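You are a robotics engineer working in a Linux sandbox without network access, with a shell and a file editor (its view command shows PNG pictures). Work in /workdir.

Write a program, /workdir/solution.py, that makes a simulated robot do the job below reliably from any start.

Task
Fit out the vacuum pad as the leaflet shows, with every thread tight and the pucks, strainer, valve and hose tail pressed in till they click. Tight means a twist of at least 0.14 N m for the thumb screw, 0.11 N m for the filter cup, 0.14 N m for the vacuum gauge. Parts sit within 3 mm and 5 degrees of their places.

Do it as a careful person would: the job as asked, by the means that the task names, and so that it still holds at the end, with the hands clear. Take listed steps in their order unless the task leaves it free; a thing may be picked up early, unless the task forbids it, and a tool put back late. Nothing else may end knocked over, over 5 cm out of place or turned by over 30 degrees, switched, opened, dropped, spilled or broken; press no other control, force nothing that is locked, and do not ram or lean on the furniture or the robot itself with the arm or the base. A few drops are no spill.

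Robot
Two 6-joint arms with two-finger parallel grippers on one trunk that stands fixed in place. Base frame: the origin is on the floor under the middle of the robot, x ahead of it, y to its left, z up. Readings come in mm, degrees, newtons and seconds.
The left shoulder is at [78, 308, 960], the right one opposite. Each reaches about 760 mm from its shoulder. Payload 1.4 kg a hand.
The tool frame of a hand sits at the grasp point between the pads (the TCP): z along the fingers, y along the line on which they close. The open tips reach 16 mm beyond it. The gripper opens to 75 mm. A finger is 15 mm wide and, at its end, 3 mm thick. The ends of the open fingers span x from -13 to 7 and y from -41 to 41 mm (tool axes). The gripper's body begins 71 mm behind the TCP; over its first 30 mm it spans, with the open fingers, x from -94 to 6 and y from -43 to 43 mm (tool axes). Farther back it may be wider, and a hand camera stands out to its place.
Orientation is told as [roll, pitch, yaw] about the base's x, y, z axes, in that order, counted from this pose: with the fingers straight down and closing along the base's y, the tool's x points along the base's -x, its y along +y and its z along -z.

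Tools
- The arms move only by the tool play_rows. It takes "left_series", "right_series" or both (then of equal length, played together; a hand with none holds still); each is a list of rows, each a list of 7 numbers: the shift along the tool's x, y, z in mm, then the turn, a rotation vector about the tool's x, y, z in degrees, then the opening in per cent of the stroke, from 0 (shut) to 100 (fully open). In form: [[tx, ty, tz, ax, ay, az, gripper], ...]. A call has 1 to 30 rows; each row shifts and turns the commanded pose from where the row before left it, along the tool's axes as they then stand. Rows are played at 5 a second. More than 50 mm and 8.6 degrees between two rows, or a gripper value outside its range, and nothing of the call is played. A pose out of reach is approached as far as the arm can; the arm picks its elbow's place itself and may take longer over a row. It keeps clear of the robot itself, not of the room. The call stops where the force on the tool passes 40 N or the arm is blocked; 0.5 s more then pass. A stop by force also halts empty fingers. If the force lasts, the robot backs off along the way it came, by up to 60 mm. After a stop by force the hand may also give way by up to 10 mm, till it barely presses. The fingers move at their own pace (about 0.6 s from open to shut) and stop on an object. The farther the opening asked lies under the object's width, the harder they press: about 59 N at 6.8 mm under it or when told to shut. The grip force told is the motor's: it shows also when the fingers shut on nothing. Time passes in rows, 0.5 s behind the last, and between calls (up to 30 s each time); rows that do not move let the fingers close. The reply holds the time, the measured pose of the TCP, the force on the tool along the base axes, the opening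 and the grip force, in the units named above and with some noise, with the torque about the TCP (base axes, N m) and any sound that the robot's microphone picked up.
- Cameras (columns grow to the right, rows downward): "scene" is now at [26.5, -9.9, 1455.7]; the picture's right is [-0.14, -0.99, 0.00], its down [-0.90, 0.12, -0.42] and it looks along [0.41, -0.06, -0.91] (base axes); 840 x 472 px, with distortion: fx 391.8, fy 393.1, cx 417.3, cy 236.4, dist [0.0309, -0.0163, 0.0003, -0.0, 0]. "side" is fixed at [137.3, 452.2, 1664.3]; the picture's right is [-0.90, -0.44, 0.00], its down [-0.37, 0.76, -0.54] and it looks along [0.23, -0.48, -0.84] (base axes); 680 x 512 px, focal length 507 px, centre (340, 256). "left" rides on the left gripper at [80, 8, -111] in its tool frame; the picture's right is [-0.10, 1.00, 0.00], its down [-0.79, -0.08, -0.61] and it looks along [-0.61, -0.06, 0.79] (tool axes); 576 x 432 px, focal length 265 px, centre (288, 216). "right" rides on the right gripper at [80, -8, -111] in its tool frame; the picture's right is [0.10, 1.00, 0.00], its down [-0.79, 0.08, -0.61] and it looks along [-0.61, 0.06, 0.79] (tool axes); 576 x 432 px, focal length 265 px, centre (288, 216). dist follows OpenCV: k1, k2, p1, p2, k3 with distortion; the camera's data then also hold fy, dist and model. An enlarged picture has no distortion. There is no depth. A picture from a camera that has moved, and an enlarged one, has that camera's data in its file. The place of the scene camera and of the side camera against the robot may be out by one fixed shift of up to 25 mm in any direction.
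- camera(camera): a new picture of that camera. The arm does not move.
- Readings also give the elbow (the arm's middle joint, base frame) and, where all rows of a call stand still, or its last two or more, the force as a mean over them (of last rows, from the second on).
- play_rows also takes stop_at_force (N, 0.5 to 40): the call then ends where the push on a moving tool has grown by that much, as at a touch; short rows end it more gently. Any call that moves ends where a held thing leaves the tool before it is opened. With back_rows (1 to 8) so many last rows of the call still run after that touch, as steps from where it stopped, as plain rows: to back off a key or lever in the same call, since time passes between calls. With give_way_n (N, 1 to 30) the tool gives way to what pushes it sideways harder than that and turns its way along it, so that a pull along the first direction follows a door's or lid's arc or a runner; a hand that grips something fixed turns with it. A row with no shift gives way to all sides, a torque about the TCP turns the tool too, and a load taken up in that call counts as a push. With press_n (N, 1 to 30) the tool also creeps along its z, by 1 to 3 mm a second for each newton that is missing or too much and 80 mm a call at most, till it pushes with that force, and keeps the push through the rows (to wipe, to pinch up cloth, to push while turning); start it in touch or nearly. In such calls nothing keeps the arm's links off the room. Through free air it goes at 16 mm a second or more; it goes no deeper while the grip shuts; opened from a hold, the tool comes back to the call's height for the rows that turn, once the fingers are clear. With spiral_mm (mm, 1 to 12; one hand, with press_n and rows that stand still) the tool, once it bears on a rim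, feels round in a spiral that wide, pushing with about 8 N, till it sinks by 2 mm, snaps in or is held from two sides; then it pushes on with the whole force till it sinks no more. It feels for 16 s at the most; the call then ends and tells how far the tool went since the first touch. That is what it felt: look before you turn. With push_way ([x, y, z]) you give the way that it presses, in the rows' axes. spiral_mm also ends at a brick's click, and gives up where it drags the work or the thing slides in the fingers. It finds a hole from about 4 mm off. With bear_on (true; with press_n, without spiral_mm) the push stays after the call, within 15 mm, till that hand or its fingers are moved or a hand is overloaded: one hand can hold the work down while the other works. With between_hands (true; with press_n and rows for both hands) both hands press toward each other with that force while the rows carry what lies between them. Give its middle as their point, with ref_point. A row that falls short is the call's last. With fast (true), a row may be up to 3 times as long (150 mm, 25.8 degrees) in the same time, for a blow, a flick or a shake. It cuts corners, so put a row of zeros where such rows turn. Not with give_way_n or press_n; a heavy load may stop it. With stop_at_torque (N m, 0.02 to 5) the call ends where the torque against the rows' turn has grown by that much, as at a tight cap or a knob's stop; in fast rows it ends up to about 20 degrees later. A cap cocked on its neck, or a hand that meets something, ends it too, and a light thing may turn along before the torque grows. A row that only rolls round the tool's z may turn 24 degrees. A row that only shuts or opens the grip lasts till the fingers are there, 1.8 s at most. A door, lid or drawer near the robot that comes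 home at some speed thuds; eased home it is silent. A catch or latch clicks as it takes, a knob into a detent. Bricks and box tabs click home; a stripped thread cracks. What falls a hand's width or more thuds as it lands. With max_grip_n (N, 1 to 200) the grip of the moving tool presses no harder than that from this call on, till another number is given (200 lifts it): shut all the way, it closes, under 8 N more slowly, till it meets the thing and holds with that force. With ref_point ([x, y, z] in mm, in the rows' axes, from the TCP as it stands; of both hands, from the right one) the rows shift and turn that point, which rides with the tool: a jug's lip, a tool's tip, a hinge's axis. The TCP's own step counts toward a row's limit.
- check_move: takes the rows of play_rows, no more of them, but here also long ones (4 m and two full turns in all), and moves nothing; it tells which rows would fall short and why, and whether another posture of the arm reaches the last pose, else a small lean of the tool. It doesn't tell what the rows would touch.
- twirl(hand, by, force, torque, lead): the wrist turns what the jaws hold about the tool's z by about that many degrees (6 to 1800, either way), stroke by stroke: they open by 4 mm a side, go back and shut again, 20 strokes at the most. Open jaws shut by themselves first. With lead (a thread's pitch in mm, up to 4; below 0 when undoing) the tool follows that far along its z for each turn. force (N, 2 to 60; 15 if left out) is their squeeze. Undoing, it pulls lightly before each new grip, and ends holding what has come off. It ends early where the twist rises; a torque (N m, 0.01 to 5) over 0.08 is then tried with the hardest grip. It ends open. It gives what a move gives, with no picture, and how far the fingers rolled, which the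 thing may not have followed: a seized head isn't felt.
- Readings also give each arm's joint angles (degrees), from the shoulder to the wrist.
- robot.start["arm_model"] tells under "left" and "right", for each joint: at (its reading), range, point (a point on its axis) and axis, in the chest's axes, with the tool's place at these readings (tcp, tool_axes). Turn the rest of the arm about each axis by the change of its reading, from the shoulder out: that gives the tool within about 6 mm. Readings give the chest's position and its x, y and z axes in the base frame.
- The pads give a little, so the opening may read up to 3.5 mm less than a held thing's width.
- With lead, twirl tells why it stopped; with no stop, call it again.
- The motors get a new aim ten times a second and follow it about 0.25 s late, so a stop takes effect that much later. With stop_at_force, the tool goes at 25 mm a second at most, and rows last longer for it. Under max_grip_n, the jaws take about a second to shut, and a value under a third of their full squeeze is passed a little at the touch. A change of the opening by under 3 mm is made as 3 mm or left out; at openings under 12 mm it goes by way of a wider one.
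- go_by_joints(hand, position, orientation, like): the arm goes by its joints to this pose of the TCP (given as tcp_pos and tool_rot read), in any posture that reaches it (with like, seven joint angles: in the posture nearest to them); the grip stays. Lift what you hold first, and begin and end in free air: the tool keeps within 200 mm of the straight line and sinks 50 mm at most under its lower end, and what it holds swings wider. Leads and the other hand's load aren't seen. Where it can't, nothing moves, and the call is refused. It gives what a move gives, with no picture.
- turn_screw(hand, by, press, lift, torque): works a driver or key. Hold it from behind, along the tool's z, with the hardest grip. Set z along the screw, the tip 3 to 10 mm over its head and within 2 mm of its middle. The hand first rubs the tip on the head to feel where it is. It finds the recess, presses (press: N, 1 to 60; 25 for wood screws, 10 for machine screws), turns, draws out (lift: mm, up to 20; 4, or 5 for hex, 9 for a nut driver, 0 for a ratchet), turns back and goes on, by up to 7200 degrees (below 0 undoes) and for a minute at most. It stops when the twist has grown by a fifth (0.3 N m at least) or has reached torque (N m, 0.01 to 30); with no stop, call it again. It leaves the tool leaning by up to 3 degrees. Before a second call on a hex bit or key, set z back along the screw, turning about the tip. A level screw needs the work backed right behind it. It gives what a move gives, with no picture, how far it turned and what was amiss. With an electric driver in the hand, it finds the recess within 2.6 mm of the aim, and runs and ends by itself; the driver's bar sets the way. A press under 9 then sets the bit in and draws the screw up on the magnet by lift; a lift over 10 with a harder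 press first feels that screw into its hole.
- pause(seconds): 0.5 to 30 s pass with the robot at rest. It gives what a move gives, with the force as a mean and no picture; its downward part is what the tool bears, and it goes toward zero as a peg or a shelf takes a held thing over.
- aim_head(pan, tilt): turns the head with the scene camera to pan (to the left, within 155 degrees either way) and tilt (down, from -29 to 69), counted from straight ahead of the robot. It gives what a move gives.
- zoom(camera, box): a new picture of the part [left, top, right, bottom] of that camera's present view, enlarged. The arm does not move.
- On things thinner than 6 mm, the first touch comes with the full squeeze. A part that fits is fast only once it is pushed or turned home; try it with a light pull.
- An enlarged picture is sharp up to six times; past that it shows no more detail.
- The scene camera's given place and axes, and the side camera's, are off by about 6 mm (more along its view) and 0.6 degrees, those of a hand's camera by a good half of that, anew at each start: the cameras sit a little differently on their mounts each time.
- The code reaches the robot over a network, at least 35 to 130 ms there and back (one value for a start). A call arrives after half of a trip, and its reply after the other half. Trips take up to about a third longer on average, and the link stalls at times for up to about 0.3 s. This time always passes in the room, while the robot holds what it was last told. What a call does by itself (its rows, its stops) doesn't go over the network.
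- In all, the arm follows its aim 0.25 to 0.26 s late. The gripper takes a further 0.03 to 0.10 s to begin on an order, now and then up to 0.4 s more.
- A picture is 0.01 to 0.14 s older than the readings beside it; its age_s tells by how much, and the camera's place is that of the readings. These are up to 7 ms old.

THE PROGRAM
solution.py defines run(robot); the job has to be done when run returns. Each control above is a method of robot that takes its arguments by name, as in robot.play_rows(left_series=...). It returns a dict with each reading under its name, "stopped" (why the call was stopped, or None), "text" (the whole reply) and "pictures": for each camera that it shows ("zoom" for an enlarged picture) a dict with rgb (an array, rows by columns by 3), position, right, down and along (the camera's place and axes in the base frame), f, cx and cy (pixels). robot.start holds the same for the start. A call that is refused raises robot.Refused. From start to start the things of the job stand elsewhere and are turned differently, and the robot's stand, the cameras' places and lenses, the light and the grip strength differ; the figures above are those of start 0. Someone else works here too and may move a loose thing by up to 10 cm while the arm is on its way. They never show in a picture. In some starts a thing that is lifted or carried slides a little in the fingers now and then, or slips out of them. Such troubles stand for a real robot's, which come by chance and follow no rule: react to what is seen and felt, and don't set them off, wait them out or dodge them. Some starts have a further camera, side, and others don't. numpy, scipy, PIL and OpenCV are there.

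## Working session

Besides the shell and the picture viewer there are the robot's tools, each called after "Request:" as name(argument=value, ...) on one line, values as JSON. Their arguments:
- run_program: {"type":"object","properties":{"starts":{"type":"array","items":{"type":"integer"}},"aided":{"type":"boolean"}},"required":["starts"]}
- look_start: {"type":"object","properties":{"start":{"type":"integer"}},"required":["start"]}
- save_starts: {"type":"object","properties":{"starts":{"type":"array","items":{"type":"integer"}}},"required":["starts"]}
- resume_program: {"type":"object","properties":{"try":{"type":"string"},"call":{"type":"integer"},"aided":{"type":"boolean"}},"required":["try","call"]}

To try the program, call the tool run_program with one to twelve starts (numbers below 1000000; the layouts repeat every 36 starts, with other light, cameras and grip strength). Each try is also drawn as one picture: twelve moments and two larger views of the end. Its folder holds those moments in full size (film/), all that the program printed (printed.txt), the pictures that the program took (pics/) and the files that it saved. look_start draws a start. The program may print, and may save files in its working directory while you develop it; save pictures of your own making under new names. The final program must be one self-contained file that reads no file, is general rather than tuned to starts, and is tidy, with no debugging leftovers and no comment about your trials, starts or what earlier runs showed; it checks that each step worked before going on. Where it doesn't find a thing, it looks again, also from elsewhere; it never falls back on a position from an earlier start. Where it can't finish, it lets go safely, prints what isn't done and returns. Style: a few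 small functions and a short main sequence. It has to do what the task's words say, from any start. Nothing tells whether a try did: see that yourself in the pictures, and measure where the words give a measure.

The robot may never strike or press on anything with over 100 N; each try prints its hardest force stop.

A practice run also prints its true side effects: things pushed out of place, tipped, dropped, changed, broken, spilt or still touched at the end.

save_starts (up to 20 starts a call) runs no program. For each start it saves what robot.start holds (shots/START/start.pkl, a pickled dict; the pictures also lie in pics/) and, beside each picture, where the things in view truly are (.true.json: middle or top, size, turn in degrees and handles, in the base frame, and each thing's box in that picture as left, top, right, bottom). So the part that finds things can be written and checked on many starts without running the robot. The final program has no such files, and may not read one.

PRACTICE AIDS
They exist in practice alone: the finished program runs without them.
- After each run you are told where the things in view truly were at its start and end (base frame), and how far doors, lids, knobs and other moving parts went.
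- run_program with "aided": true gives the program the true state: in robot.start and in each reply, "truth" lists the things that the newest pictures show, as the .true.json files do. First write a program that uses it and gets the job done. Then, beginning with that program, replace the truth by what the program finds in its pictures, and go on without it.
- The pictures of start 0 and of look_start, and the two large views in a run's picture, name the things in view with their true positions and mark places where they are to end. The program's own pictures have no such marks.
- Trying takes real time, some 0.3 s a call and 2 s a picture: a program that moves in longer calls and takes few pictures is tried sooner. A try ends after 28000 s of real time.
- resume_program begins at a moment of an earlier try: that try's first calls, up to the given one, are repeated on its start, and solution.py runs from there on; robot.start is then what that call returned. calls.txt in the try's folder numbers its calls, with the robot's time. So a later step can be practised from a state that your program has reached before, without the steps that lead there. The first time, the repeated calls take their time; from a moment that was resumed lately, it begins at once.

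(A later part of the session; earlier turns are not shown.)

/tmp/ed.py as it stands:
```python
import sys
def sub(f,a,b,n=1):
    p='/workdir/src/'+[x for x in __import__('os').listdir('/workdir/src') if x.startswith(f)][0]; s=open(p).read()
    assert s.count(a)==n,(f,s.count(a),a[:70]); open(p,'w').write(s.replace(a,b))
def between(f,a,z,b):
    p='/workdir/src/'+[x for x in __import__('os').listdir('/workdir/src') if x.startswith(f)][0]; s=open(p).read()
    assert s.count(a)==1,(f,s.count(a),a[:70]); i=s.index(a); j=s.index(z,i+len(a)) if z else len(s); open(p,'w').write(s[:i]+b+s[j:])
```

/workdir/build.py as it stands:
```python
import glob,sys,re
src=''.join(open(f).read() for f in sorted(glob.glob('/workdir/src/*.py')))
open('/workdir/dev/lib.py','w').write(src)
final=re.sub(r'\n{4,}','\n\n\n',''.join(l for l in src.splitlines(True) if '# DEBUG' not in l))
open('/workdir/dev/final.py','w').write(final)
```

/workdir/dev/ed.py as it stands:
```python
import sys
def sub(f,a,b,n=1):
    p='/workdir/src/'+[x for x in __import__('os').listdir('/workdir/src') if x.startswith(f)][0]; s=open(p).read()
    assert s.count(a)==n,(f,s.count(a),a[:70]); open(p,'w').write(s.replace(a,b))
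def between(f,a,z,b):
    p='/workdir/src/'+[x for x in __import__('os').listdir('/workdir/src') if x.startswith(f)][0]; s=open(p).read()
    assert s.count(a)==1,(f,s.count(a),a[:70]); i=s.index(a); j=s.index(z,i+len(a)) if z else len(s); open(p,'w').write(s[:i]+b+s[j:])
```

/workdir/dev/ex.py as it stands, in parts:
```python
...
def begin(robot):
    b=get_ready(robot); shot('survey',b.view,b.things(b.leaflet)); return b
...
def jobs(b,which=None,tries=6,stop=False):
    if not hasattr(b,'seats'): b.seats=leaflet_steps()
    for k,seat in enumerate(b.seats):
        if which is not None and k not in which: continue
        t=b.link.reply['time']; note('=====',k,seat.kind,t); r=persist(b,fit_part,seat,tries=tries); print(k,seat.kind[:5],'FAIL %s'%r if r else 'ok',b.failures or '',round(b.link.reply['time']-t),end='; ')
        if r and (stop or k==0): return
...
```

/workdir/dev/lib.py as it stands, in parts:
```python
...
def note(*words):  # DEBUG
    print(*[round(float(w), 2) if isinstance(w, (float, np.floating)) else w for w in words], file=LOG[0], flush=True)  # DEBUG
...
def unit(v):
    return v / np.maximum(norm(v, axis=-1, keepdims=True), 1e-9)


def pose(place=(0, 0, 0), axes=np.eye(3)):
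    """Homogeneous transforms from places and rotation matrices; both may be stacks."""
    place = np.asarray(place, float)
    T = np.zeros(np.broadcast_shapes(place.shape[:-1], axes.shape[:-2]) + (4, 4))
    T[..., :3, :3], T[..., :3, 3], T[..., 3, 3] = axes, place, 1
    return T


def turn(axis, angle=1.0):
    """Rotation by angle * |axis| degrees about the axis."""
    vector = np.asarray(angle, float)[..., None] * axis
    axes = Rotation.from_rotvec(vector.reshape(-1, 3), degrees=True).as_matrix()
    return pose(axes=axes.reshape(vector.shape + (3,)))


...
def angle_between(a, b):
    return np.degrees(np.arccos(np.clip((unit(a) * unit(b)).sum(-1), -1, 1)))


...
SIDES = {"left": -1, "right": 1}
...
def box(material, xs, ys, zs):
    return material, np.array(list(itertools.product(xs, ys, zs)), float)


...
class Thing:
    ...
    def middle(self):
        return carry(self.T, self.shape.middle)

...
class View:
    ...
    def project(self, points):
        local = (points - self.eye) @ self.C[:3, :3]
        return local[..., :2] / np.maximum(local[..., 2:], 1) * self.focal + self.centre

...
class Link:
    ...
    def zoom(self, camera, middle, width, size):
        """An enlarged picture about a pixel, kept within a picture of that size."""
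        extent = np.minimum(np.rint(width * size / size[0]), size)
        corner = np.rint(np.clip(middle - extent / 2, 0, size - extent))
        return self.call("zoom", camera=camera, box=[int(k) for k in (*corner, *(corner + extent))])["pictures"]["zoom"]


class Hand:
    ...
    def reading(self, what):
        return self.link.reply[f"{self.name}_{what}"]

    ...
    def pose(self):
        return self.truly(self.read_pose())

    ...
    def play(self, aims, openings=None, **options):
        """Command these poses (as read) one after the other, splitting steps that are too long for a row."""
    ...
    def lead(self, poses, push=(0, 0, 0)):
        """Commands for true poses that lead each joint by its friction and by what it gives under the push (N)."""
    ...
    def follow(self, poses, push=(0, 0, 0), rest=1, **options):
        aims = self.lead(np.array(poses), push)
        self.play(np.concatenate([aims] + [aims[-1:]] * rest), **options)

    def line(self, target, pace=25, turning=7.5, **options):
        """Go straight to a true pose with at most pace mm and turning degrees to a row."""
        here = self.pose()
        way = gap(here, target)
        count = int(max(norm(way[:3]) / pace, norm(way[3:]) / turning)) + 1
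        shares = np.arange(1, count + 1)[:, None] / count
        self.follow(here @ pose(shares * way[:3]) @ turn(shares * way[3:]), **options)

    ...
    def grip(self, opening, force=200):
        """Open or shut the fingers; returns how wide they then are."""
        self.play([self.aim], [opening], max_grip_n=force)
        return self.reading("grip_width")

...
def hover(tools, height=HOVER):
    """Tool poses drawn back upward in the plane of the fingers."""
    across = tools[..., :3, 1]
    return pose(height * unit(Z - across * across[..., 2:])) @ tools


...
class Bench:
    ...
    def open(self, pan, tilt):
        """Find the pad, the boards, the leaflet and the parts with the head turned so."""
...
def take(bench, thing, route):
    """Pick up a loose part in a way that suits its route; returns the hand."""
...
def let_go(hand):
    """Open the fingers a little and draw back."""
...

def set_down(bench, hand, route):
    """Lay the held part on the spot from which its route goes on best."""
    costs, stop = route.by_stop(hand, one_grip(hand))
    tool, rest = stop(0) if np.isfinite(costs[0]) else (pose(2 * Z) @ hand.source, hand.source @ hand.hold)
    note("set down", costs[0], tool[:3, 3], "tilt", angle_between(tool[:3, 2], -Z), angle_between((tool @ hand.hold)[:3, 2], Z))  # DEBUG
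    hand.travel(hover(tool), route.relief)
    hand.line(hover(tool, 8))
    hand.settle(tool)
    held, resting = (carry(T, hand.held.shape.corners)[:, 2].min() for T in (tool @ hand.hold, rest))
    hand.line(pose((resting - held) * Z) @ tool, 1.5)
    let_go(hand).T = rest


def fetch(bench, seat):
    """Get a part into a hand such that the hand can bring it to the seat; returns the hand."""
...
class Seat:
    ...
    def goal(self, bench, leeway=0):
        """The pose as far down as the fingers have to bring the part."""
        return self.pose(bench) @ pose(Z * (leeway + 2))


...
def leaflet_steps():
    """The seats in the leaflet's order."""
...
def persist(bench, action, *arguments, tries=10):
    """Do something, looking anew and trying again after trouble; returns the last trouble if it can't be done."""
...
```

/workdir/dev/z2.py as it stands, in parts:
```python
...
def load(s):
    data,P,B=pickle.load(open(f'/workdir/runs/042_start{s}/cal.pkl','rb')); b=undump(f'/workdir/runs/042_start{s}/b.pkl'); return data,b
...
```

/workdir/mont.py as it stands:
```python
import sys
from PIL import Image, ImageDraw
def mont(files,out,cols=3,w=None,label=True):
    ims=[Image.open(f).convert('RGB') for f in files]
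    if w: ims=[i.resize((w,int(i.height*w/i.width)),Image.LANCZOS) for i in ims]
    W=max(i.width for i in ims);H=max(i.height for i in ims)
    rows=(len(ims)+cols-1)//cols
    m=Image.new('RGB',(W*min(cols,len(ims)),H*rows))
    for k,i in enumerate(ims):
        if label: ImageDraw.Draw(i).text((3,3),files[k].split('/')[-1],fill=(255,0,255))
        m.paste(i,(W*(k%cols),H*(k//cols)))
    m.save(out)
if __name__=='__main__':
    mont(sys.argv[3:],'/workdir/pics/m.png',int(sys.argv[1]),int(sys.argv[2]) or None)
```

View /workdir/pics/m.png

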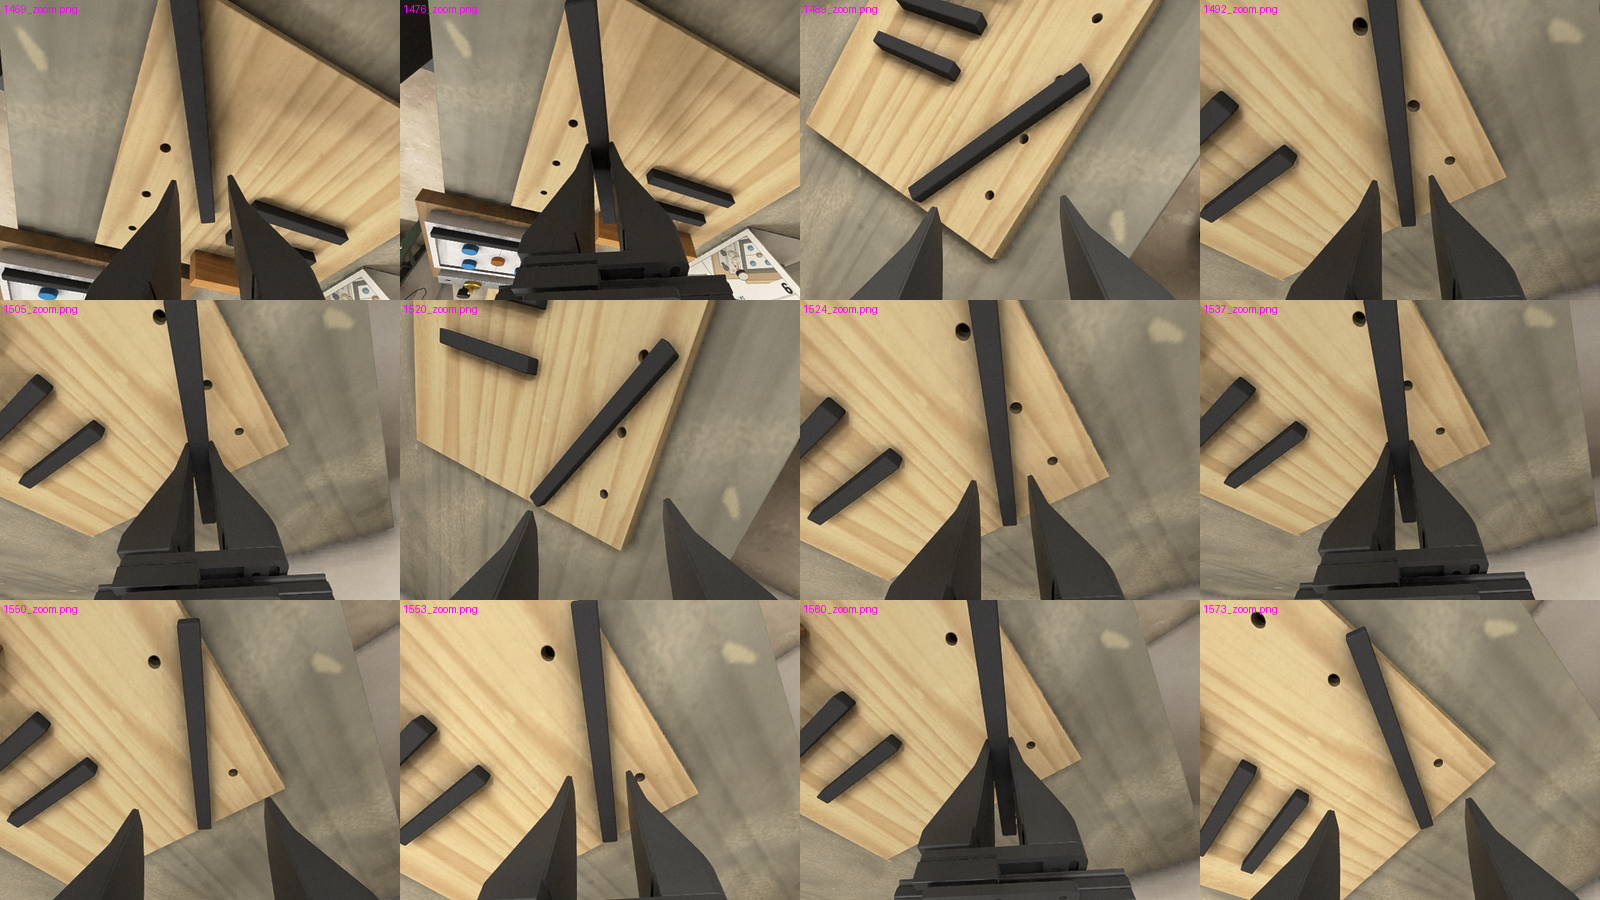

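```bash
cd /workdir; cat > dev/r4.py <<'EOF'
from ex import *
import json,glob
s=SIDES['left']
axes = np.array([[0.0973 * s, -0.7875, -0.6086], [0.9952, 0.0768 * s, 0.0597 * s], [0, -0.6116, 0.7912]])
mount = pose([80.5, -8 * s, -111], Rotation.from_matrix(axes).as_matrix())
fs=sorted(glob.glob('/workdir/runs/061_start32/pics/*_zoom.json'),key=lambda f:int(os.path.basename(f).split('_')[0]))
for f in fs:
    n=int(os.path.basename(f).split('_')[0])
    if not 1130<n<1720: continue
    d=json.load(open(f))
    if d['position'][2]>1400: print(n,'head',end='; '); continue
    C=pose(d['position'],np.array([d['right'],d['down'],d['along']]).T); T=C@inv(mount)
    print(n,T[:3,3].astype(int),'tilt %d roll %d'%(angle_between(T[:3,2],-Z),np.degrees(np.arcsin(T[2,1]))),'yaw %d'%np.degrees(np.arctan2(T[1,1],T[0,1])))
EOF
cd dev; python3 r4.py
```

```text
1131 head; 1132 head; 1133 head; 1134 head; 1135 head; 1136 head; 1137 head; 1140 [382 439 860] tilt 10 roll 1 yaw 41
1143 [400 417 803] tilt 10 roll 0 yaw 149
1150 [400 418 801] tilt 10 roll 0 yaw 149
1165 [337 358 821] tilt 47 roll 27 yaw -11
1168 [397 431 803] tilt 10 roll 0 yaw 59
1177 [398 429 799] tilt 10 roll 0 yaw 59
1191 [335 397 836] tilt 37 roll 34 yaw 1
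1194 [372 400 805] tilt 10 roll 0 yaw 65
1203 [372 399 802] tilt 9 roll 0 yaw 66
1216 [325 381 853] tilt 38 roll 35 yaw 12
1219 [396 431 803] tilt 10 roll 0 yaw 59
1228 [396 430 800] tilt 10 roll 0 yaw 59
1242 [348 373 831] tilt 37 roll 31 yaw 11
1245 [395 432 803] tilt 10 roll 0 yaw 59
1258 [394 430 800] tilt 9 roll 0 yaw 59
1277 head; 1278 head; 1279 head; 1280 head; 1281 head; 1282 head; 1283 head; 1286 [374 452 880] tilt 7 roll -1 yaw 52
1289 [398 427 803] tilt 10 roll 0 yaw 58
1298 [396 427 799] tilt 9 roll 0 yaw 58
1315 head; 1316 head; 1317 head; 1318 head; 1319 head; 1320 head; 1321 head; 1324 [412 311 865] tilt 16 roll -13 yaw 81
1327 [431 281 818] tilt 0 roll 0 yaw 29
1336 [428 282 814] tilt 0 roll 0 yaw 29
1349 [421 266 864] tilt 8 roll 2 yaw 139
1352 [430 281 819] tilt 0 roll 0 yaw 148
1359 [430 280 818] tilt 0 roll 0 yaw 149
1372 [349 234 859] tilt 47 roll 29 yaw -28
1375 [440 284 821] tilt 10 roll 0 yaw 29
1385 [439 285 818] tilt 10 roll 0 yaw 30
1398 [359 270 847] tilt 43 roll 33 yaw -38
1401 [434 289 821] tilt 10 roll 0 yaw 28
1414 [436 284 817] tilt 9 roll 0 yaw 28
1427 [355 295 871] tilt 39 roll 35 yaw -34
1430 [438 285 822] tilt 10 roll 0 yaw 28
1439 [439 286 818] tilt 10 roll 0 yaw 29
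1457 head; 1458 head; 1459 head; 1460 head; 1461 head; 1462 head; 1463 head; 1466 [412 325 879] tilt 20 roll -19 yaw 93
1469 [440 285 822] tilt 10 roll 0 yaw 29
1476 [436 286 819] tilt 10 roll 0 yaw 28
1489 [359 332 840] tilt 50 roll -19 yaw -141
1492 [438 279 820] tilt 9 roll 0 yaw 150
1505 [436 277 818] tilt 9 roll 0 yaw 150
1520 [363 289 873] tilt 35 roll -29 yaw -157
1524 [439 275 822] tilt 9 roll 0 yaw 149
1537 [436 276 817] tilt 9 roll 0 yaw 149
1550 [413 256 877] tilt 10 roll -1 yaw 150
1553 [430 280 818] tilt 0 roll 0 yaw 148
1560 [427 280 816] tilt 0 roll 0 yaw 149
1573 [418 250 885] tilt 10 roll 6 yaw 136
1576 [429 281 818] tilt 0 roll 0 yaw 148
1583 [427 281 817] tilt 0 roll 0 yaw 149
1600 head; 1601 head; 1602 head; 1603 head; 1604 head; 1605 head; 1606 head; 1610 [402 321 894] tilt 16 roll -13 yaw 77
1613 [431 276 816] tilt 1 roll 0 yaw -31
1620 [429 277 816] tilt 1 roll 0 yaw -30
1633 [422 310 891] tilt 9 roll -8 yaw 54
1636 [430 278 816] tilt 0 roll 0 yaw 29
1643 [429 278 815] tilt 0 roll 0 yaw 29
1656 [427 298 877] tilt 5 roll -1 yaw 22
1659 [429 279 817] tilt 0 roll 0 yaw 29
1666 [430 277 816] tilt 0 roll 0 yaw 29
1679 [350 224 869] tilt 46 roll -28 yaw -153
1682 [438 173 824] tilt 9 roll 0 yaw 150
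1690 [438 173 821] tilt 9 roll 0 yaw 150
1705 [361 198 860] tilt 40 roll 34 yaw -50
1708 [434 173 823] tilt 9 roll 0 yaw 148
1717 [438 174 822] tilt 9 roll 0 yaw 149
```

```bash
cd /workdir; cat > solution.py <<'EOF'
import sys; sys.path.insert(0,'/workdir/dev')
from ex import *
@safe
def run(robot):
    b=begin(robot); b.seats=leaflet_steps(); jobs(b,[8,9],tries=1)
EOF
grep -h "strip width" runs/05[5-8]*/log.txt runs/060*/log.txt | awk '{printf "%s/%s ",substr($3,1,5),$4}'
```

```text
10.6/12 10.4/12 10.4/12 10.4/12 10.4/12 10.7/12 10.4/12 11.5/12 11.5/12 11.5/12 10.4/12 10.4/12 11.4/12 11.3/13 11.4/12 10.4/12 10.4/12 10.4/12 10.6/12 10.4/12 10.4/12 10.4/12 10.4/12 10.4/12 10.4/12 10.6/12 10.4/12 10.4/12 10.4/12 10.4/12 10.4/12 10.4/12 10.4/12 11.15/12 10.4/12 10.4/12 10.4/12 10.4/12 10.4/12 10.4/12 10.65/12 10.4/12 10.4/12 11.7/12 11.4/12 11.6/12 10.4/12 10.5/12 10.5/12 10.5/12 10.5/12 11.45/12 10.6/12 10.6/12 10.6/12 10.6/12 10.3/12 10.6/12 10.6/12 10.6/12 10.6/12 10.6/12 10.4/12 11.4/12 10.4/12 10.4/12 10.4/12 10.5/12 10.5/12 10.5/12 10.5/12 10.6/12 10.6/12 10.6/12 10.6/12 
```

Request:
run_program(starts=[32])

```text
start 32: the program ran to its end; ended at 361 s after 238 calls; force stops 0; side effects: none; picture: runs/062_start32/film.png
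truly, at the start (base frame, mm): vacuum pad middle [530.0, -40.0, 758.0], turned -90.0 degrees; long seal strip middle [560.0, 330.0, 764.0], turned -90.0 degrees; long seal strip middle [544.0, 378.0, 746.0], turned 164.0 degrees; short seal strip middle [560.0, 242.0, 764.0], turned -90.0 degrees; short seal strip middle [560.0, 198.0, 764.0], turned -90.0 degrees; wooden fence middle [560.0, 150.0, 770.0], turned 0.0 degrees; manifold block middle [530.0, -410.0, 778.0], turned 2.0 degrees; filter cartridge middle [528.0, -192.0, 749.0], turned 0.0 degrees; thumb screw middle [606.0, -450.0, 748.0], turned -135.0 degrees; thumb screw middle [409.0, -493.0, 748.0], turned -72.0 degrees; bronze strainer middle [420.0, -295.0, 758.0], turned -90.0 degrees; support puck middle [425.0, 403.0, 748.0], turned 80.0 degrees; support puck middle [420.0, 265.0, 757.0], turned -90.0 degrees; support puck middle [420.0, 215.0, 757.0], turned -90.0 degrees; support puck middle [361.0, 158.0, 748.0], turned 144.0 degrees; filter cup middle [572.0, -240.0, 778.0], turned -90.0 degrees
truly, at the end (base frame, mm): vacuum pad middle [530.0, -40.0, 758.0], turned -90.0 degrees; long seal strip middle [486.0, 310.0, 764.0], turned -89.0 degrees; long seal strip middle [437.0, -376.0, 764.0], turned -100.0 degrees; short seal strip middle [560.0, 242.0, 764.0], turned -90.0 degrees; short seal strip middle [560.0, 198.0, 764.0], turned -90.0 degrees; wooden fence middle [560.0, 150.0, 770.0], turned 0.0 degrees; manifold block middle [530.0, -410.0, 778.0], turned 2.0 degrees; filter cartridge middle [528.0, -192.0, 749.0], turned 0.0 degrees; thumb screw middle [606.0, -450.0, 748.0], turned -135.0 degrees; thumb screw middle [409.0, -493.0, 748.0], turned -72.0 degrees; bronze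 strainer middle [420.0, -295.0, 758.0], turned -90.0 degrees; support puck middle [425.0, 403.0, 748.0], turned 80.0 degrees; support puck middle [420.0, 265.0, 757.0], turned -90.0 degrees; support puck middle [420.0, 215.0, 757.0], turned -90.0 degrees; support puck middle [361.0, 158.0, 748.0], turned 144.0 degrees; filter cup middle [572.0, -240.0, 778.0], turned -90.0 degrees
Trying again, as the fingers missed the long strip
8 long  FAIL the fingers missed the long strip  19; Trying again, as no fitting grip on the long strip
9 long  FAIL no fitting grip on the long strip  213; cpu 83
```

```bash
cd /workdir; awk '/===== 8/,0' runs/062_start32/log.txt | grep -E "=====|take|grip|width|held|set down|TROUBLE|seen|arrive" | cut -c1-150
```

```text
===== 8 long strip 128.8
 seen long strip 0.87 6.42 [ 0.8 -2.5  0.1] 0.1
take long strip left 5.35 3.32 tilt 20.1 12 28
 seen long strip 0.82 6.8 [1.  0.6 0. ] 0.8
 grip 0 [-3.6  0.8 -9.3 -0.1 -0.1 -0.1]
TROUBLE the fingers missed the long strip 148.2
===== 9 long strip 148.2
 seen long strip 0.84 6.22 [ 0.4 -0.4  0.2] 1.94
take long strip left 9.93 6.89 tilt 19.89 12 28
 seen long strip 0.8 4.8 [2.5 1.  0.1] 1.95
 grip 11.3 [ 0.8 -0.9  0.1  0.1  0.3  0.1]
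 strip width 11.3 12
 held 0.78 [ 1.2  0.3 -0.   0.   0.   0.2]
set down 33.56 [431.7   4.3 800.2] tilt 61.94 150.0
 seen long strip 0.8 5.87 [ 3.  -6.7  0.1] 0.03
take long strip right 6.66 4.42 tilt 19.97 12 28
 seen long strip 0.66 4.66 [-2.9 -3.1  0.1] 0.05
 grip 11.3 [ 0.4  0.4 -0.5  0.  -0.   0. ]
 strip width 11.3 12
 held 0.82 [ 4.1  0.4  0.  -0.   0.1 -0.1]
set down 32.87 [ 407.9 -378.8  781.4] tilt 61.99 150.0
 seen long strip 0.8 6.7 [7.6 6.  0.1] 0.11
take long strip right 5.47 3.23 tilt 19.97 12 28
 seen long strip 0.73 4.68 [-0.6 -0.1  0.1] 0.2
 grip 11.3 [-0.8  1.   0.3 -0.1 -0.  -0. ]
 strip width 11.3 12
 held 0.81 [ 1.3  0.2 -0.   0.   0.  -0. ]
set down 32.81 [ 411.3 -384.6  781.4] tilt 61.98 30.0
 seen long strip 0.78 6.51 [8.6 2.4 0.1] 0.32
take long strip right 5.97 3.73 tilt 20.12 12 28
 seen long strip 0.77 4.56 [ 0.2 -0.9  0.1] 0.5
 grip 11.3 [ 0.3 -1.   0.1 -0.2 -0.   0. ]
 strip width 11.3 12
 held 0.82 [ 1.5  0.6 -0.1  0.   0.  -0.1]
set down 32.81 [ 411.4 -383.6  781.1] tilt 61.96 30.0
 seen long strip 0.84 6.25 [11.7  0.3  0.3] 0.13
take long strip right 5.93 3.7 tilt 19.91 12 28
 seen long strip 0.73 4.67 [-1.3  2.1  0.1] 0.16
 grip 11.3 [-1.2  0.3  0.  -0.1 -0.1  0.1]
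 strip width 11.3 12
 held 0.83 [-3.2  0.2 -0.1  0.   0.1  0.2]
set down 32.86 [ 409.  -381.1  781.5] tilt 62.03 30.0
TROUBLE no fitting grip on the long strip 361.1
```

```bash
cd /workdir/dev; cat > r5.py <<'EOF'
from ed import *
sub('h_','''    hand.line(pose((resting - held) * Z) @ tool, 1.5)
    let_go(hand).T = rest
''','''    hand.line(pose((resting - held) * Z) @ tool, 1.5)
    if abs(tool[2, 1]) > 0.6:
        tip_over(hand)
    let_go(hand).T = rest
''')
sub('h_','''def set_down(bench, hand, route):''','''def tip_over(hand):
    """Bear a tilted strip's edge on the ground and slip the fingers out level, so that it falls toward them."""
    hand.line(pose(-3 * Z) @ hand.pose(), 1.5, push=-2 * Z, rest=2)
    here = hand.pose()
    note("  tip", here[:3, 3], hand.reading("ft_force"))  # DEBUG
    hand.follow([here], rest=0)
    hand.grip(hand.width + 2.5)
    hand.line(pose(14 * unit((hover(here) - here)[:3, 3] * [1, 1, 0])) @ here, 2)


def set_down(bench, hand, route):''')
EOF
python3 r5.py; cd ..; python3 build.py; cat > solution.py <<'EOF'
import sys; sys.path.insert(0,'/workdir/dev')
from ex import *
W=[]
def side(hand,width):
    note(' strip width',width); W.append(round(width,1))
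    if abs(hand.hold[1,2])<0.7: hand.hold=hand.hold@turn(X,90); hand.held.T=hand.pose()@hand.hold
    hand.width=13 if width>11.0 else 12
lib.tell_side=side
def once(b,seat,kind):
    th=max((t for t in b.loose if t.kind==kind),key=lambda t:t.middle()[1] if len(W)==0 else -norm(t.middle()-b.last))
    route=b.route(kind,seat.goal(b),th); hand=take(b,th,route); set_down(b,hand,route); b.last=th.middle()
@safe
def run(robot):
    b=begin(robot); S=leaflet_steps()
    for k in range(8): persist(b,once,S[9],'long strip',tries=2)
    print(W)
EOF
```

```text
(no output)
```

Request:
run_program(starts=[32,13])

```text
start 32: the program ran to its end; ended at 471 s after 317 calls; force stops 0; side effects: none; picture: runs/063_start32/film.png
truly, at the start (base frame, mm): vacuum pad middle [530.0, -40.0, 758.0], turned -90.0 degrees; long seal strip middle [560.0, 330.0, 764.0], turned -90.0 degrees; long seal strip middle [544.0, 378.0, 746.0], turned 164.0 degrees; short seal strip middle [560.0, 242.0, 764.0], turned -90.0 degrees; short seal strip middle [560.0, 198.0, 764.0], turned -90.0 degrees; wooden fence middle [560.0, 150.0, 770.0], turned 0.0 degrees; manifold block middle [530.0, -410.0, 778.0], turned 2.0 degrees; filter cartridge middle [528.0, -192.0, 749.0], turned 0.0 degrees; thumb screw middle [606.0, -450.0, 748.0], turned -135.0 degrees; thumb screw middle [409.0, -493.0, 748.0], turned -72.0 degrees; bronze strainer middle [420.0, -295.0, 758.0], turned -90.0 degrees; support puck middle [425.0, 403.0, 748.0], turned 80.0 degrees; support puck middle [420.0, 265.0, 757.0], turned -90.0 degrees; support puck middle [420.0, 215.0, 757.0], turned -90.0 degrees; support puck middle [361.0, 158.0, 748.0], turned 144.0 degrees; filter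 cup middle [572.0, -240.0, 778.0], turned -90.0 degrees
truly, at the end (base frame, mm): vacuum pad middle [530.0, -40.0, 758.0], turned -90.0 degrees; long seal strip middle [560.0, 330.0, 764.0], turned -90.0 degrees; long seal strip middle [439.0, -376.0, 764.0], turned -95.0 degrees; short seal strip middle [560.0, 242.0, 764.0], turned -90.0 degrees; short seal strip middle [560.0, 198.0, 764.0], turned -90.0 degrees; wooden fence middle [560.0, 150.0, 770.0], turned 0.0 degrees; manifold block middle [530.0, -410.0, 778.0], turned 2.0 degrees; filter cartridge middle [528.0, -192.0, 749.0], turned 0.0 degrees; thumb screw middle [606.0, -450.0, 748.0], turned -135.0 degrees; thumb screw middle [409.0, -493.0, 748.0], turned -72.0 degrees; bronze strainer middle [420.0, -295.0, 758.0], turned -90.0 degrees; support puck middle [425.0, 403.0, 748.0], turned 80.0 degrees; support puck middle [420.0, 265.0, 757.0], turned -90.0 degrees; support puck middle [420.0, 215.0, 757.0], turned -90.0 degrees; support puck middle [361.0, 158.0, 748.0], turned 144.0 degrees; filter cup middle [572.0, -240.0, 778.0], turned -90.0 degrees
[11.3, 11.3, 11.3, 11.3, 11.3, 11.3, 11.3, 11.3]
cpu 86

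start 13: the program ran to its end; ended at 485 s after 342 calls; force stops 0; side effects: none; picture: runs/063_start13/film.png
truly, at the start (base frame, mm): vacuum pad middle [406.0, -88.0, 758.0], turned -85.0 degrees; long seal strip middle [507.0, 323.0, 746.0], turned 162.0 degrees; long seal strip middle [410.0, 236.0, 764.0], turned -90.0 degrees; short seal strip middle [294.0, 192.0, 764.0], turned 163.0 degrees; short seal strip middle [410.0, 148.0, 764.0], turned -90.0 degrees; wooden fence middle [410.0, 100.0, 770.0], turned 0.0 degrees; manifold block middle [420.0, -492.0, 778.0], turned -22.0 degrees; filter cartridge middle [385.0, -337.0, 770.0], turned 129.0 degrees; thumb screw middle [270.0, -400.0, 767.0], turned -90.0 degrees; thumb screw middle [291.0, -545.0, 748.0], turned -114.0 degrees; bronze strainer middle [270.0, -345.0, 758.0], turned -90.0 degrees; support puck middle [319.0, 357.0, 748.0], turned 2.0 degrees; support puck middle [365.0, 349.0, 748.0], turned 126.0 degrees; support puck middle [227.0, 248.0, 748.0], turned 62.0 degrees; support puck middle [270.0, 115.0, 757.0], turned -90.0 degrees; filter cup middle [368.0, -268.0, 778.0], turned -5.0 degrees
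truly, at the end (base frame, mm): vacuum pad middle [406.0, -88.0, 758.0], turned -85.0 degrees; long seal strip middle [444.0, -160.0, 766.0], turned -90.0 degrees; long seal strip middle [410.0, 236.0, 764.0], turned -90.0 degrees; short seal strip middle [294.0, 192.0, 764.0], turned 163.0 degrees; short seal strip middle [410.0, 148.0, 764.0], turned -90.0 degrees; wooden fence middle [410.0, 100.0, 770.0], turned 0.0 degrees; manifold block middle [420.0, -492.0, 778.0], turned -22.0 degrees; filter cartridge middle [385.0, -337.0, 770.0], turned 129.0 degrees; thumb screw middle [270.0, -400.0, 767.0], turned -90.0 degrees; thumb screw middle [291.0, -545.0, 748.0], turned -114.0 degrees; bronze strainer middle [270.0, -345.0, 758.0], turned -90.0 degrees; support puck middle [319.0, 357.0, 748.0], turned 2.0 degrees; support puck middle [365.0, 349.0, 748.0], turned 126.0 degrees; support puck middle [227.0, 248.0, 748.0], turned 62.0 degrees; support puck middle [270.0, 115.0, 757.0], turned -90.0 degrees; filter cup middle [368.0, -268.0, 778.0], turned -5.0 degrees
Trying again, as stopped in row 4 (right hand): the held thing left the tool; the commanded pose is now the measured one
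[11.5, 10.4, 10.4, 10.4, 10.4, 10.5, 10.4, 11.4]
cpu 94
```

```bash
cd /workdir; cat > solution.py <<'EOF'
import sys; sys.path.insert(0,'/workdir/dev')
from ex import *
W=[];K=[0]
def side(hand,width):
    note(' strip width',width); W.append(round(width,1))
    if abs(hand.hold[1,2])<0.7: hand.hold=hand.hold@turn(X,90); hand.held.T=hand.pose()@hand.hold
    hand.width=13 if width>11.0 else 12
lib.tell_side=side
def peek(hand,label):
    p=hand.pose(); px=hand.lens.project(np.array([0,0,12.])); w=200; h=150; box=[int(px[0]-w/2),int(px[1]-h*0.6)]; box+=[box[0]+w,box[1]+h]
    z=hand.link.robot.zoom(camera=hand.name,box=box); t=z['truth']; t=t['things'] if isinstance(t,dict) else t; K[0]+=1
    cv2.imwrite('k%02d_%s.jpg'%(K[0],label),z['pictures']['zoom']['rgb'][...,::-1])
    x=min((x for x in t if 'long' in x['name']),key=lambda x:norm(np.array(x['centre'])-p[:3,3]))
    note('PEEK',label,x['centre'],x['yaw'],x['tilt'],'tool',p[:3,3],'roll',np.degrees(np.arcsin(p[2,1])),hand.reading('grip_width'),hand.reading('ft_force'))
def tip(hand):
    peek(hand,'at'); note('hold',hand.hold[:3,3])
    hand.line(pose(-3 * Z) @ hand.pose(), 1.5, push=-2 * Z, rest=2); peek(hand,'pushed')
    here = hand.pose()
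    hand.follow([here], rest=0)
    hand.grip(hand.width + 2.5); peek(hand,'open')
    for d in 4,8,14: hand.line(pose(d * unit((hover(here) - here)[:3, 3] * [1, 1, 0])) @ here, 2); peek(hand,'back%d'%d)
lib.tip_over=tip
def once(b,seat,kind):
    th=max((t for t in b.loose if t.kind==kind),key=lambda t:t.middle()[1] if len(W)==0 else -norm(t.middle()-b.last))
    route=b.route(kind,seat.goal(b),th); hand=take(b,th,route); set_down(b,hand,route); b.last=th.middle()
@safe
def run(robot):
    b=begin(robot); S=leaflet_steps()
    for k in range(3): persist(b,once,S[9],'long strip',tries=2)
    print(W)
EOF
```

```text
(no output)
```

Request:
run_program(starts=[32], aided=true)

```text
start 32: the program ran to its end; ended at 263 s after 188 calls; force stops 0; side effects: none; picture: runs/064_start32/film.png
truly, at the start (base frame, mm): vacuum pad middle [530.0, -40.0, 758.0], turned -90.0 degrees; long seal strip middle [560.0, 330.0, 764.0], turned -90.0 degrees; long seal strip middle [544.0, 378.0, 746.0], turned 164.0 degrees; short seal strip middle [560.0, 242.0, 764.0], turned -90.0 degrees; short seal strip middle [560.0, 198.0, 764.0], turned -90.0 degrees; wooden fence middle [560.0, 150.0, 770.0], turned 0.0 degrees; manifold block middle [530.0, -410.0, 778.0], turned 2.0 degrees; filter cartridge middle [528.0, -192.0, 749.0], turned 0.0 degrees; thumb screw middle [606.0, -450.0, 748.0], turned -135.0 degrees; thumb screw middle [409.0, -493.0, 748.0], turned -72.0 degrees; bronze strainer middle [420.0, -295.0, 758.0], turned -90.0 degrees; support puck middle [425.0, 403.0, 748.0], turned 80.0 degrees; support puck middle [420.0, 265.0, 757.0], turned -90.0 degrees; support puck middle [420.0, 215.0, 757.0], turned -90.0 degrees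; support puck middle [361.0, 158.0, 748.0], turned 144.0 degrees; filter cup middle [572.0, -240.0, 778.0], turned -90.0 degrees
truly, at the end (base frame, mm): vacuum pad middle [530.0, -40.0, 758.0], turned -90.0 degrees; long seal strip middle [560.0, 330.0, 764.0], turned -90.0 degrees; long seal strip middle [439.0, -374.0, 764.0], turned -84.0 degrees; short seal strip middle [560.0, 242.0, 764.0], turned -90.0 degrees; short seal strip middle [560.0, 198.0, 764.0], turned -90.0 degrees; wooden fence middle [560.0, 150.0, 770.0], turned 0.0 degrees; manifold block middle [530.0, -410.0, 778.0], turned 2.0 degrees; filter cartridge middle [528.0, -192.0, 749.0], turned 0.0 degrees; thumb screw middle [606.0, -450.0, 748.0], turned -135.0 degrees; thumb screw middle [409.0, -493.0, 748.0], turned -72.0 degrees; bronze strainer middle [420.0, -295.0, 758.0], turned -90.0 degrees; support puck middle [425.0, 403.0, 748.0], turned 80.0 degrees; support puck middle [420.0, 265.0, 757.0], turned -90.0 degrees; support puck middle [420.0, 215.0, 757.0], turned -90.0 degrees; support puck middle [361.0, 158.0, 748.0], turned 144.0 degrees; filter cup middle [572.0, -240.0, 778.0], turned -90.0 degrees
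[11.4, 11.3, 11.3]
cpu 54
```

```bash
cd /workdir; grep -E "PEEK|hold|width|set down" runs/064_start32/log.txt | cut -c1-170; python3 mont.py 6 320 runs/064_start32/k*.jpg
```

```text
 strip width 11.4
set down 33.54 [429.8   3.3 800. ] tilt 61.96 150.0
PEEK at [487.0, 24.0, 786.0] 120.0 150 tool [429.3   4.5 794.5] roll -59.76 11.3 [0.2, 0.5, 0.4]
hold [-46.5  -0.1  31.7]
PEEK pushed [487.0, 23.0, 786.0] 120.0 150 tool [429.1   4.4 793.4] roll -59.85 11.3 [-2.4, 1.6, 4.4]
PEEK open [492.0, 14.0, 783.0] -45.0 90 tool [431.2   3.1 798.6] roll -61.07 15.4 [0.0, 0.6, -0.5]
PEEK back4 [492.0, 14.0, 783.0] 124.0 90 tool [428.    6.8 795.3] roll -60.45 15.3 [0.4, -0.7, -0.5]
PEEK back8 [492.0, 14.0, 783.0] 107.0 90 tool [426.6   9.4 796.1] roll -60.58 15.3 [0.5, -1.2, -0.4]
PEEK back14 [492.0, 14.0, 783.0] 104.0 90 tool [424.1  14.8 797.7] roll -60.87 15.3 [1.6, -0.6, -1.1]
 strip width 11.3
set down 32.83 [ 407.1 -378.9  781.8] tilt 61.96 150.0
PEEK at [429.0, -380.0, 767.0] -150.0 30 tool [ 407.4 -379.   776.7] roll 59.93 11.3 [-0.8, -0.3, 3.2]
hold [-3.1 -0.1 17.5]
PEEK pushed [429.0, -380.0, 766.0] -150.0 30 tool [ 407.7 -378.8  776. ] roll 60.14 11.2 [-0.8, -0.5, 4.5]
PEEK open [438.0, -375.0, 764.0] -96.0 90 tool [ 409.5 -379.1  780.6] roll 61.25 15.4 [-0.2, 0.0, 0.1]
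PEEK back4 [438.0, -375.0, 764.0] -105.0 90 tool [ 404.8 -379.8  778.3] roll 60.68 15.3 [1.8, 0.1, -0.7]
PEEK back8 [438.0, -375.0, 764.0] -105.0 90 tool [ 402.4 -382.6  778.4] roll 60.61 15.3 [0.9, 0.7, -0.3]
PEEK back14 [438.0, -375.0, 764.0] -100.0 90 tool [ 396.3 -384.6  778.2] roll 60.73 15.3 [0.8, 0.2, -1.3]
 strip width 11.3
set down 32.85 [ 409.6 -380.6  781. ] tilt 62.03 30.0
PEEK at [427.0, -380.0, 768.0] -151.0 30 tool [ 409.4 -380.5  776.9] roll 60.14 11.3 [-0.5, 0.5, 1.0]
hold [-1.  -0.  15.2]
PEEK pushed [427.0, -380.0, 768.0] -151.0 29 tool [ 409.6 -380.7  776.1] roll 60.36 11.3 [-0.5, -0.4, 3.5]
PEEK open [439.0, -374.0, 764.0] -84.0 90 tool [ 412.  -380.1  780.2] roll 61.24 15.3 [0.1, 0.3, -0.2]
PEEK back4 [439.0, -374.0, 764.0] -93.0 90 tool [ 407.2 -382.9  778.3] roll 60.74 15.3 [0.7, -0.4, 1.7]
PEEK back8 [439.0, -374.0, 764.0] -99.0 90 tool [ 404.6 -384.3  778.3] roll 60.78 15.3 [-0.5, 0.6, -0.2]
PEEK back14 [439.0, -374.0, 764.0] -96.0 90 tool [ 398.6 -387.2  778.3] roll 60.84 15.3 [0.7, 0.9, -0.4]
```

View /workdir/pics/m.png

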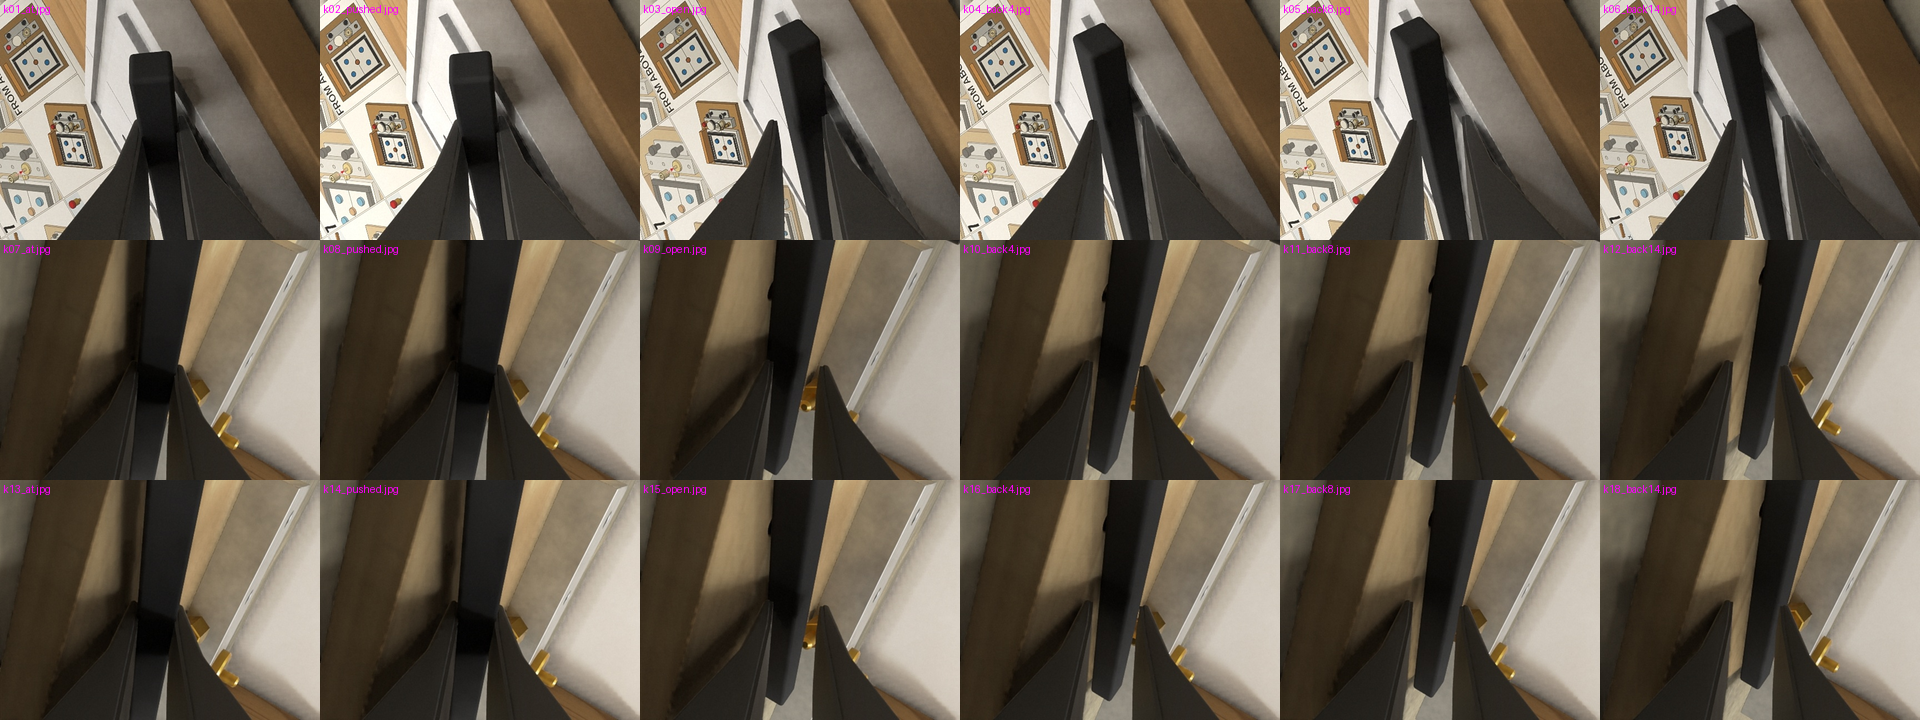

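```bash
cd /workdir
cat > solution.py <<'EOF'
import sys; sys.path.insert(0,'/workdir/dev')
from ex import *
W=[];K=[0];R=[]
def side(hand,width):
    note(' strip width',width); W.append(round(width,1))
    if abs(hand.hold[1,2])<0.7: hand.hold=hand.hold@turn(X,90); hand.held.T=hand.pose()@hand.hold
    hand.width=13 if width>11.0 else 12
lib.tell_side=side
def peek(hand,label):
    p=hand.pose(); z=hand.link.robot.camera(camera=hand.name); t=z['truth']; t=t['things'] if isinstance(t,dict) else t
    x=min((x for x in t if 'long' in x['name']),key=lambda x:norm(np.array(x['centre'])-p[:3,3]))
    note('PEEK',label,x['centre'],x['yaw'],x['tilt'],'tool',p[:3,3],'roll',np.degrees(np.arcsin(p[2,1])),hand.reading('grip_width'),hand.reading('ft_force')); return x['tilt']
def tip(hand):
    v='AB'[K[0]%2]; K[0]+=1; note('hold',v,hand.hold[:3,3])
    here=pose(-3*Z)@hand.pose(); back=unit((hover(here) - here)[:3, 3] * [1, 1, 0])
    hand.line(here, 1.5, push=-2 * Z, rest=2); a=peek(hand,'pushed')
    if v=='A':
        hand.play(hand.lead(pose(np.outer(np.arange(4,29,4),back))@here,-2*Z),[0,0]+[hand.width+8]*5)
    else:
        hand.grip(hand.width+8); peek(hand,'open')
        hand.play(hand.lead(pose(np.outer(np.arange(4,21,4),back))@here,-1*Z))
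    c=peek(hand,'back'); R.append((v,a,c,abs(a-c)<45))
lib.tip_over=tip
def once(b,seat,kind):
    th=max((t for t in b.loose if t.kind==kind),key=lambda t:t.middle()[1] if len(W)==0 else -norm(t.middle()-b.last))
    route=b.route(kind,seat.goal(b),th); hand=take(b,th,route); set_down(b,hand,route); b.last=th.middle()
@safe
def run(robot):
    b=begin(robot); S=leaflet_steps()
    for k in range(8): persist(b,once,S[9],'long strip',tries=2)
    print(W,R)
EOF
```

```text
(no output)
```

Request:
run_program(starts=[32,13], aided=true)

```text
start 32: the program ran to its end; ended at 445 s after 317 calls; force stops 0; side effects: none; picture: runs/065_start32/film.png
truly, at the start (base frame, mm): vacuum pad middle [530.0, -40.0, 758.0], turned -90.0 degrees; long seal strip middle [560.0, 330.0, 764.0], turned -90.0 degrees; long seal strip middle [544.0, 378.0, 746.0], turned 164.0 degrees; short seal strip middle [560.0, 242.0, 764.0], turned -90.0 degrees; short seal strip middle [560.0, 198.0, 764.0], turned -90.0 degrees; wooden fence middle [560.0, 150.0, 770.0], turned 0.0 degrees; manifold block middle [530.0, -410.0, 778.0], turned 2.0 degrees; filter cartridge middle [528.0, -192.0, 749.0], turned 0.0 degrees; thumb screw middle [606.0, -450.0, 748.0], turned -135.0 degrees; thumb screw middle [409.0, -493.0, 748.0], turned -72.0 degrees; bronze strainer middle [420.0, -295.0, 758.0], turned -90.0 degrees; support puck middle [425.0, 403.0, 748.0], turned 80.0 degrees; support puck middle [420.0, 265.0, 757.0], turned -90.0 degrees; support puck middle [420.0, 215.0, 757.0], turned -90.0 degrees; support puck middle [361.0, 158.0, 748.0], turned 144.0 degrees; filter cup middle [572.0, -240.0, 778.0], turned -90.0 degrees
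truly, at the end (base frame, mm): vacuum pad middle [530.0, -40.0, 758.0], turned -90.0 degrees; long seal strip middle [560.0, 330.0, 764.0], turned -90.0 degrees; long seal strip middle [426.0, -381.0, 764.0], turned 88.0 degrees; short seal strip middle [560.0, 242.0, 764.0], turned -90.0 degrees; short seal strip middle [560.0, 198.0, 764.0], turned -90.0 degrees; wooden fence middle [560.0, 150.0, 770.0], turned 0.0 degrees; manifold block middle [530.0, -410.0, 778.0], turned 2.0 degrees; filter cartridge middle [528.0, -192.0, 749.0], turned 0.0 degrees; thumb screw middle [606.0, -450.0, 748.0], turned -135.0 degrees; thumb screw middle [409.0, -493.0, 748.0], turned -72.0 degrees; bronze strainer middle [420.0, -295.0, 758.0], turned -90.0 degrees; support puck middle [425.0, 403.0, 748.0], turned 80.0 degrees; support puck middle [420.0, 265.0, 757.0], turned -90.0 degrees; support puck middle [420.0, 215.0, 757.0], turned -90.0 degrees; support puck middle [361.0, 158.0, 748.0], turned 144.0 degrees; filter cup middle [572.0, -240.0, 778.0], turned -90.0 degrees
[11.4, 10.4, 10.4, 11.3, 11.3, 11.3, 11.3, 10.4] [('A', 151, 180, True), ('B', 120, 180, False), ('A', 119, 90, True), ('B', 29, 90, False), ('A', 30, 90, False), ('B', 30, 90, False), ('A', 29, 0, True), ('B', 60, 90, True)]
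cpu 75

start 13: the program ran to its end; ended at 453 s after 321 calls; force stops 0; side effects: none; picture: runs/065_start13/film.png
truly, at the start (base frame, mm): vacuum pad middle [406.0, -88.0, 758.0], turned -85.0 degrees; long seal strip middle [507.0, 323.0, 746.0], turned 162.0 degrees; long seal strip middle [410.0, 236.0, 764.0], turned -90.0 degrees; short seal strip middle [294.0, 192.0, 764.0], turned 163.0 degrees; short seal strip middle [410.0, 148.0, 764.0], turned -90.0 degrees; wooden fence middle [410.0, 100.0, 770.0], turned 0.0 degrees; manifold block middle [420.0, -492.0, 778.0], turned -22.0 degrees; filter cartridge middle [385.0, -337.0, 770.0], turned 129.0 degrees; thumb screw middle [270.0, -400.0, 767.0], turned -90.0 degrees; thumb screw middle [291.0, -545.0, 748.0], turned -114.0 degrees; bronze strainer middle [270.0, -345.0, 758.0], turned -90.0 degrees; support puck middle [319.0, 357.0, 748.0], turned 2.0 degrees; support puck middle [365.0, 349.0, 748.0], turned 126.0 degrees; support puck middle [227.0, 248.0, 748.0], turned 62.0 degrees; support puck middle [270.0, 115.0, 757.0], turned -90.0 degrees; filter cup middle [368.0, -268.0, 778.0], turned -5.0 degrees
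truly, at the end (base frame, mm): vacuum pad middle [406.0, -88.0, 758.0], turned -85.0 degrees; long seal strip middle [393.0, -45.0, 783.0], turned 68.0 degrees; long seal strip middle [410.0, 236.0, 764.0], turned -90.0 degrees; short seal strip middle [294.0, 192.0, 764.0], turned 163.0 degrees; short seal strip middle [410.0, 148.0, 764.0], turned -90.0 degrees; wooden fence middle [410.0, 100.0, 770.0], turned 0.0 degrees; manifold block middle [420.0, -492.0, 777.0], turned -22.0 degrees; filter cartridge middle [385.0, -337.0, 770.0], turned 129.0 degrees; thumb screw middle [270.0, -400.0, 767.0], turned -90.0 degrees; thumb screw middle [291.0, -545.0, 748.0], turned -114.0 degrees; bronze strainer middle [270.0, -345.0, 758.0], turned -90.0 degrees; support puck middle [319.0, 357.0, 748.0], turned 2.0 degrees; support puck middle [365.0, 349.0, 748.0], turned 126.0 degrees; support puck middle [227.0, 248.0, 748.0], turned 62.0 degrees; support puck middle [270.0, 115.0, 757.0], turned -90.0 degrees; filter cup middle [368.0, -268.0, 778.0], turned -5.0 degrees
[11.5, 11.4, 10.6, 11.4, 11.6, 11.6, 10.4, 10.4] [('A', 151, 90, False), ('B', 29, 0, True), ('A', 61, 90, True), ('B', 151, 90, False), ('A', 151, 90, False), ('B', 152, 180, True), ('A', 119, 90, True)]
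cpu 83
```

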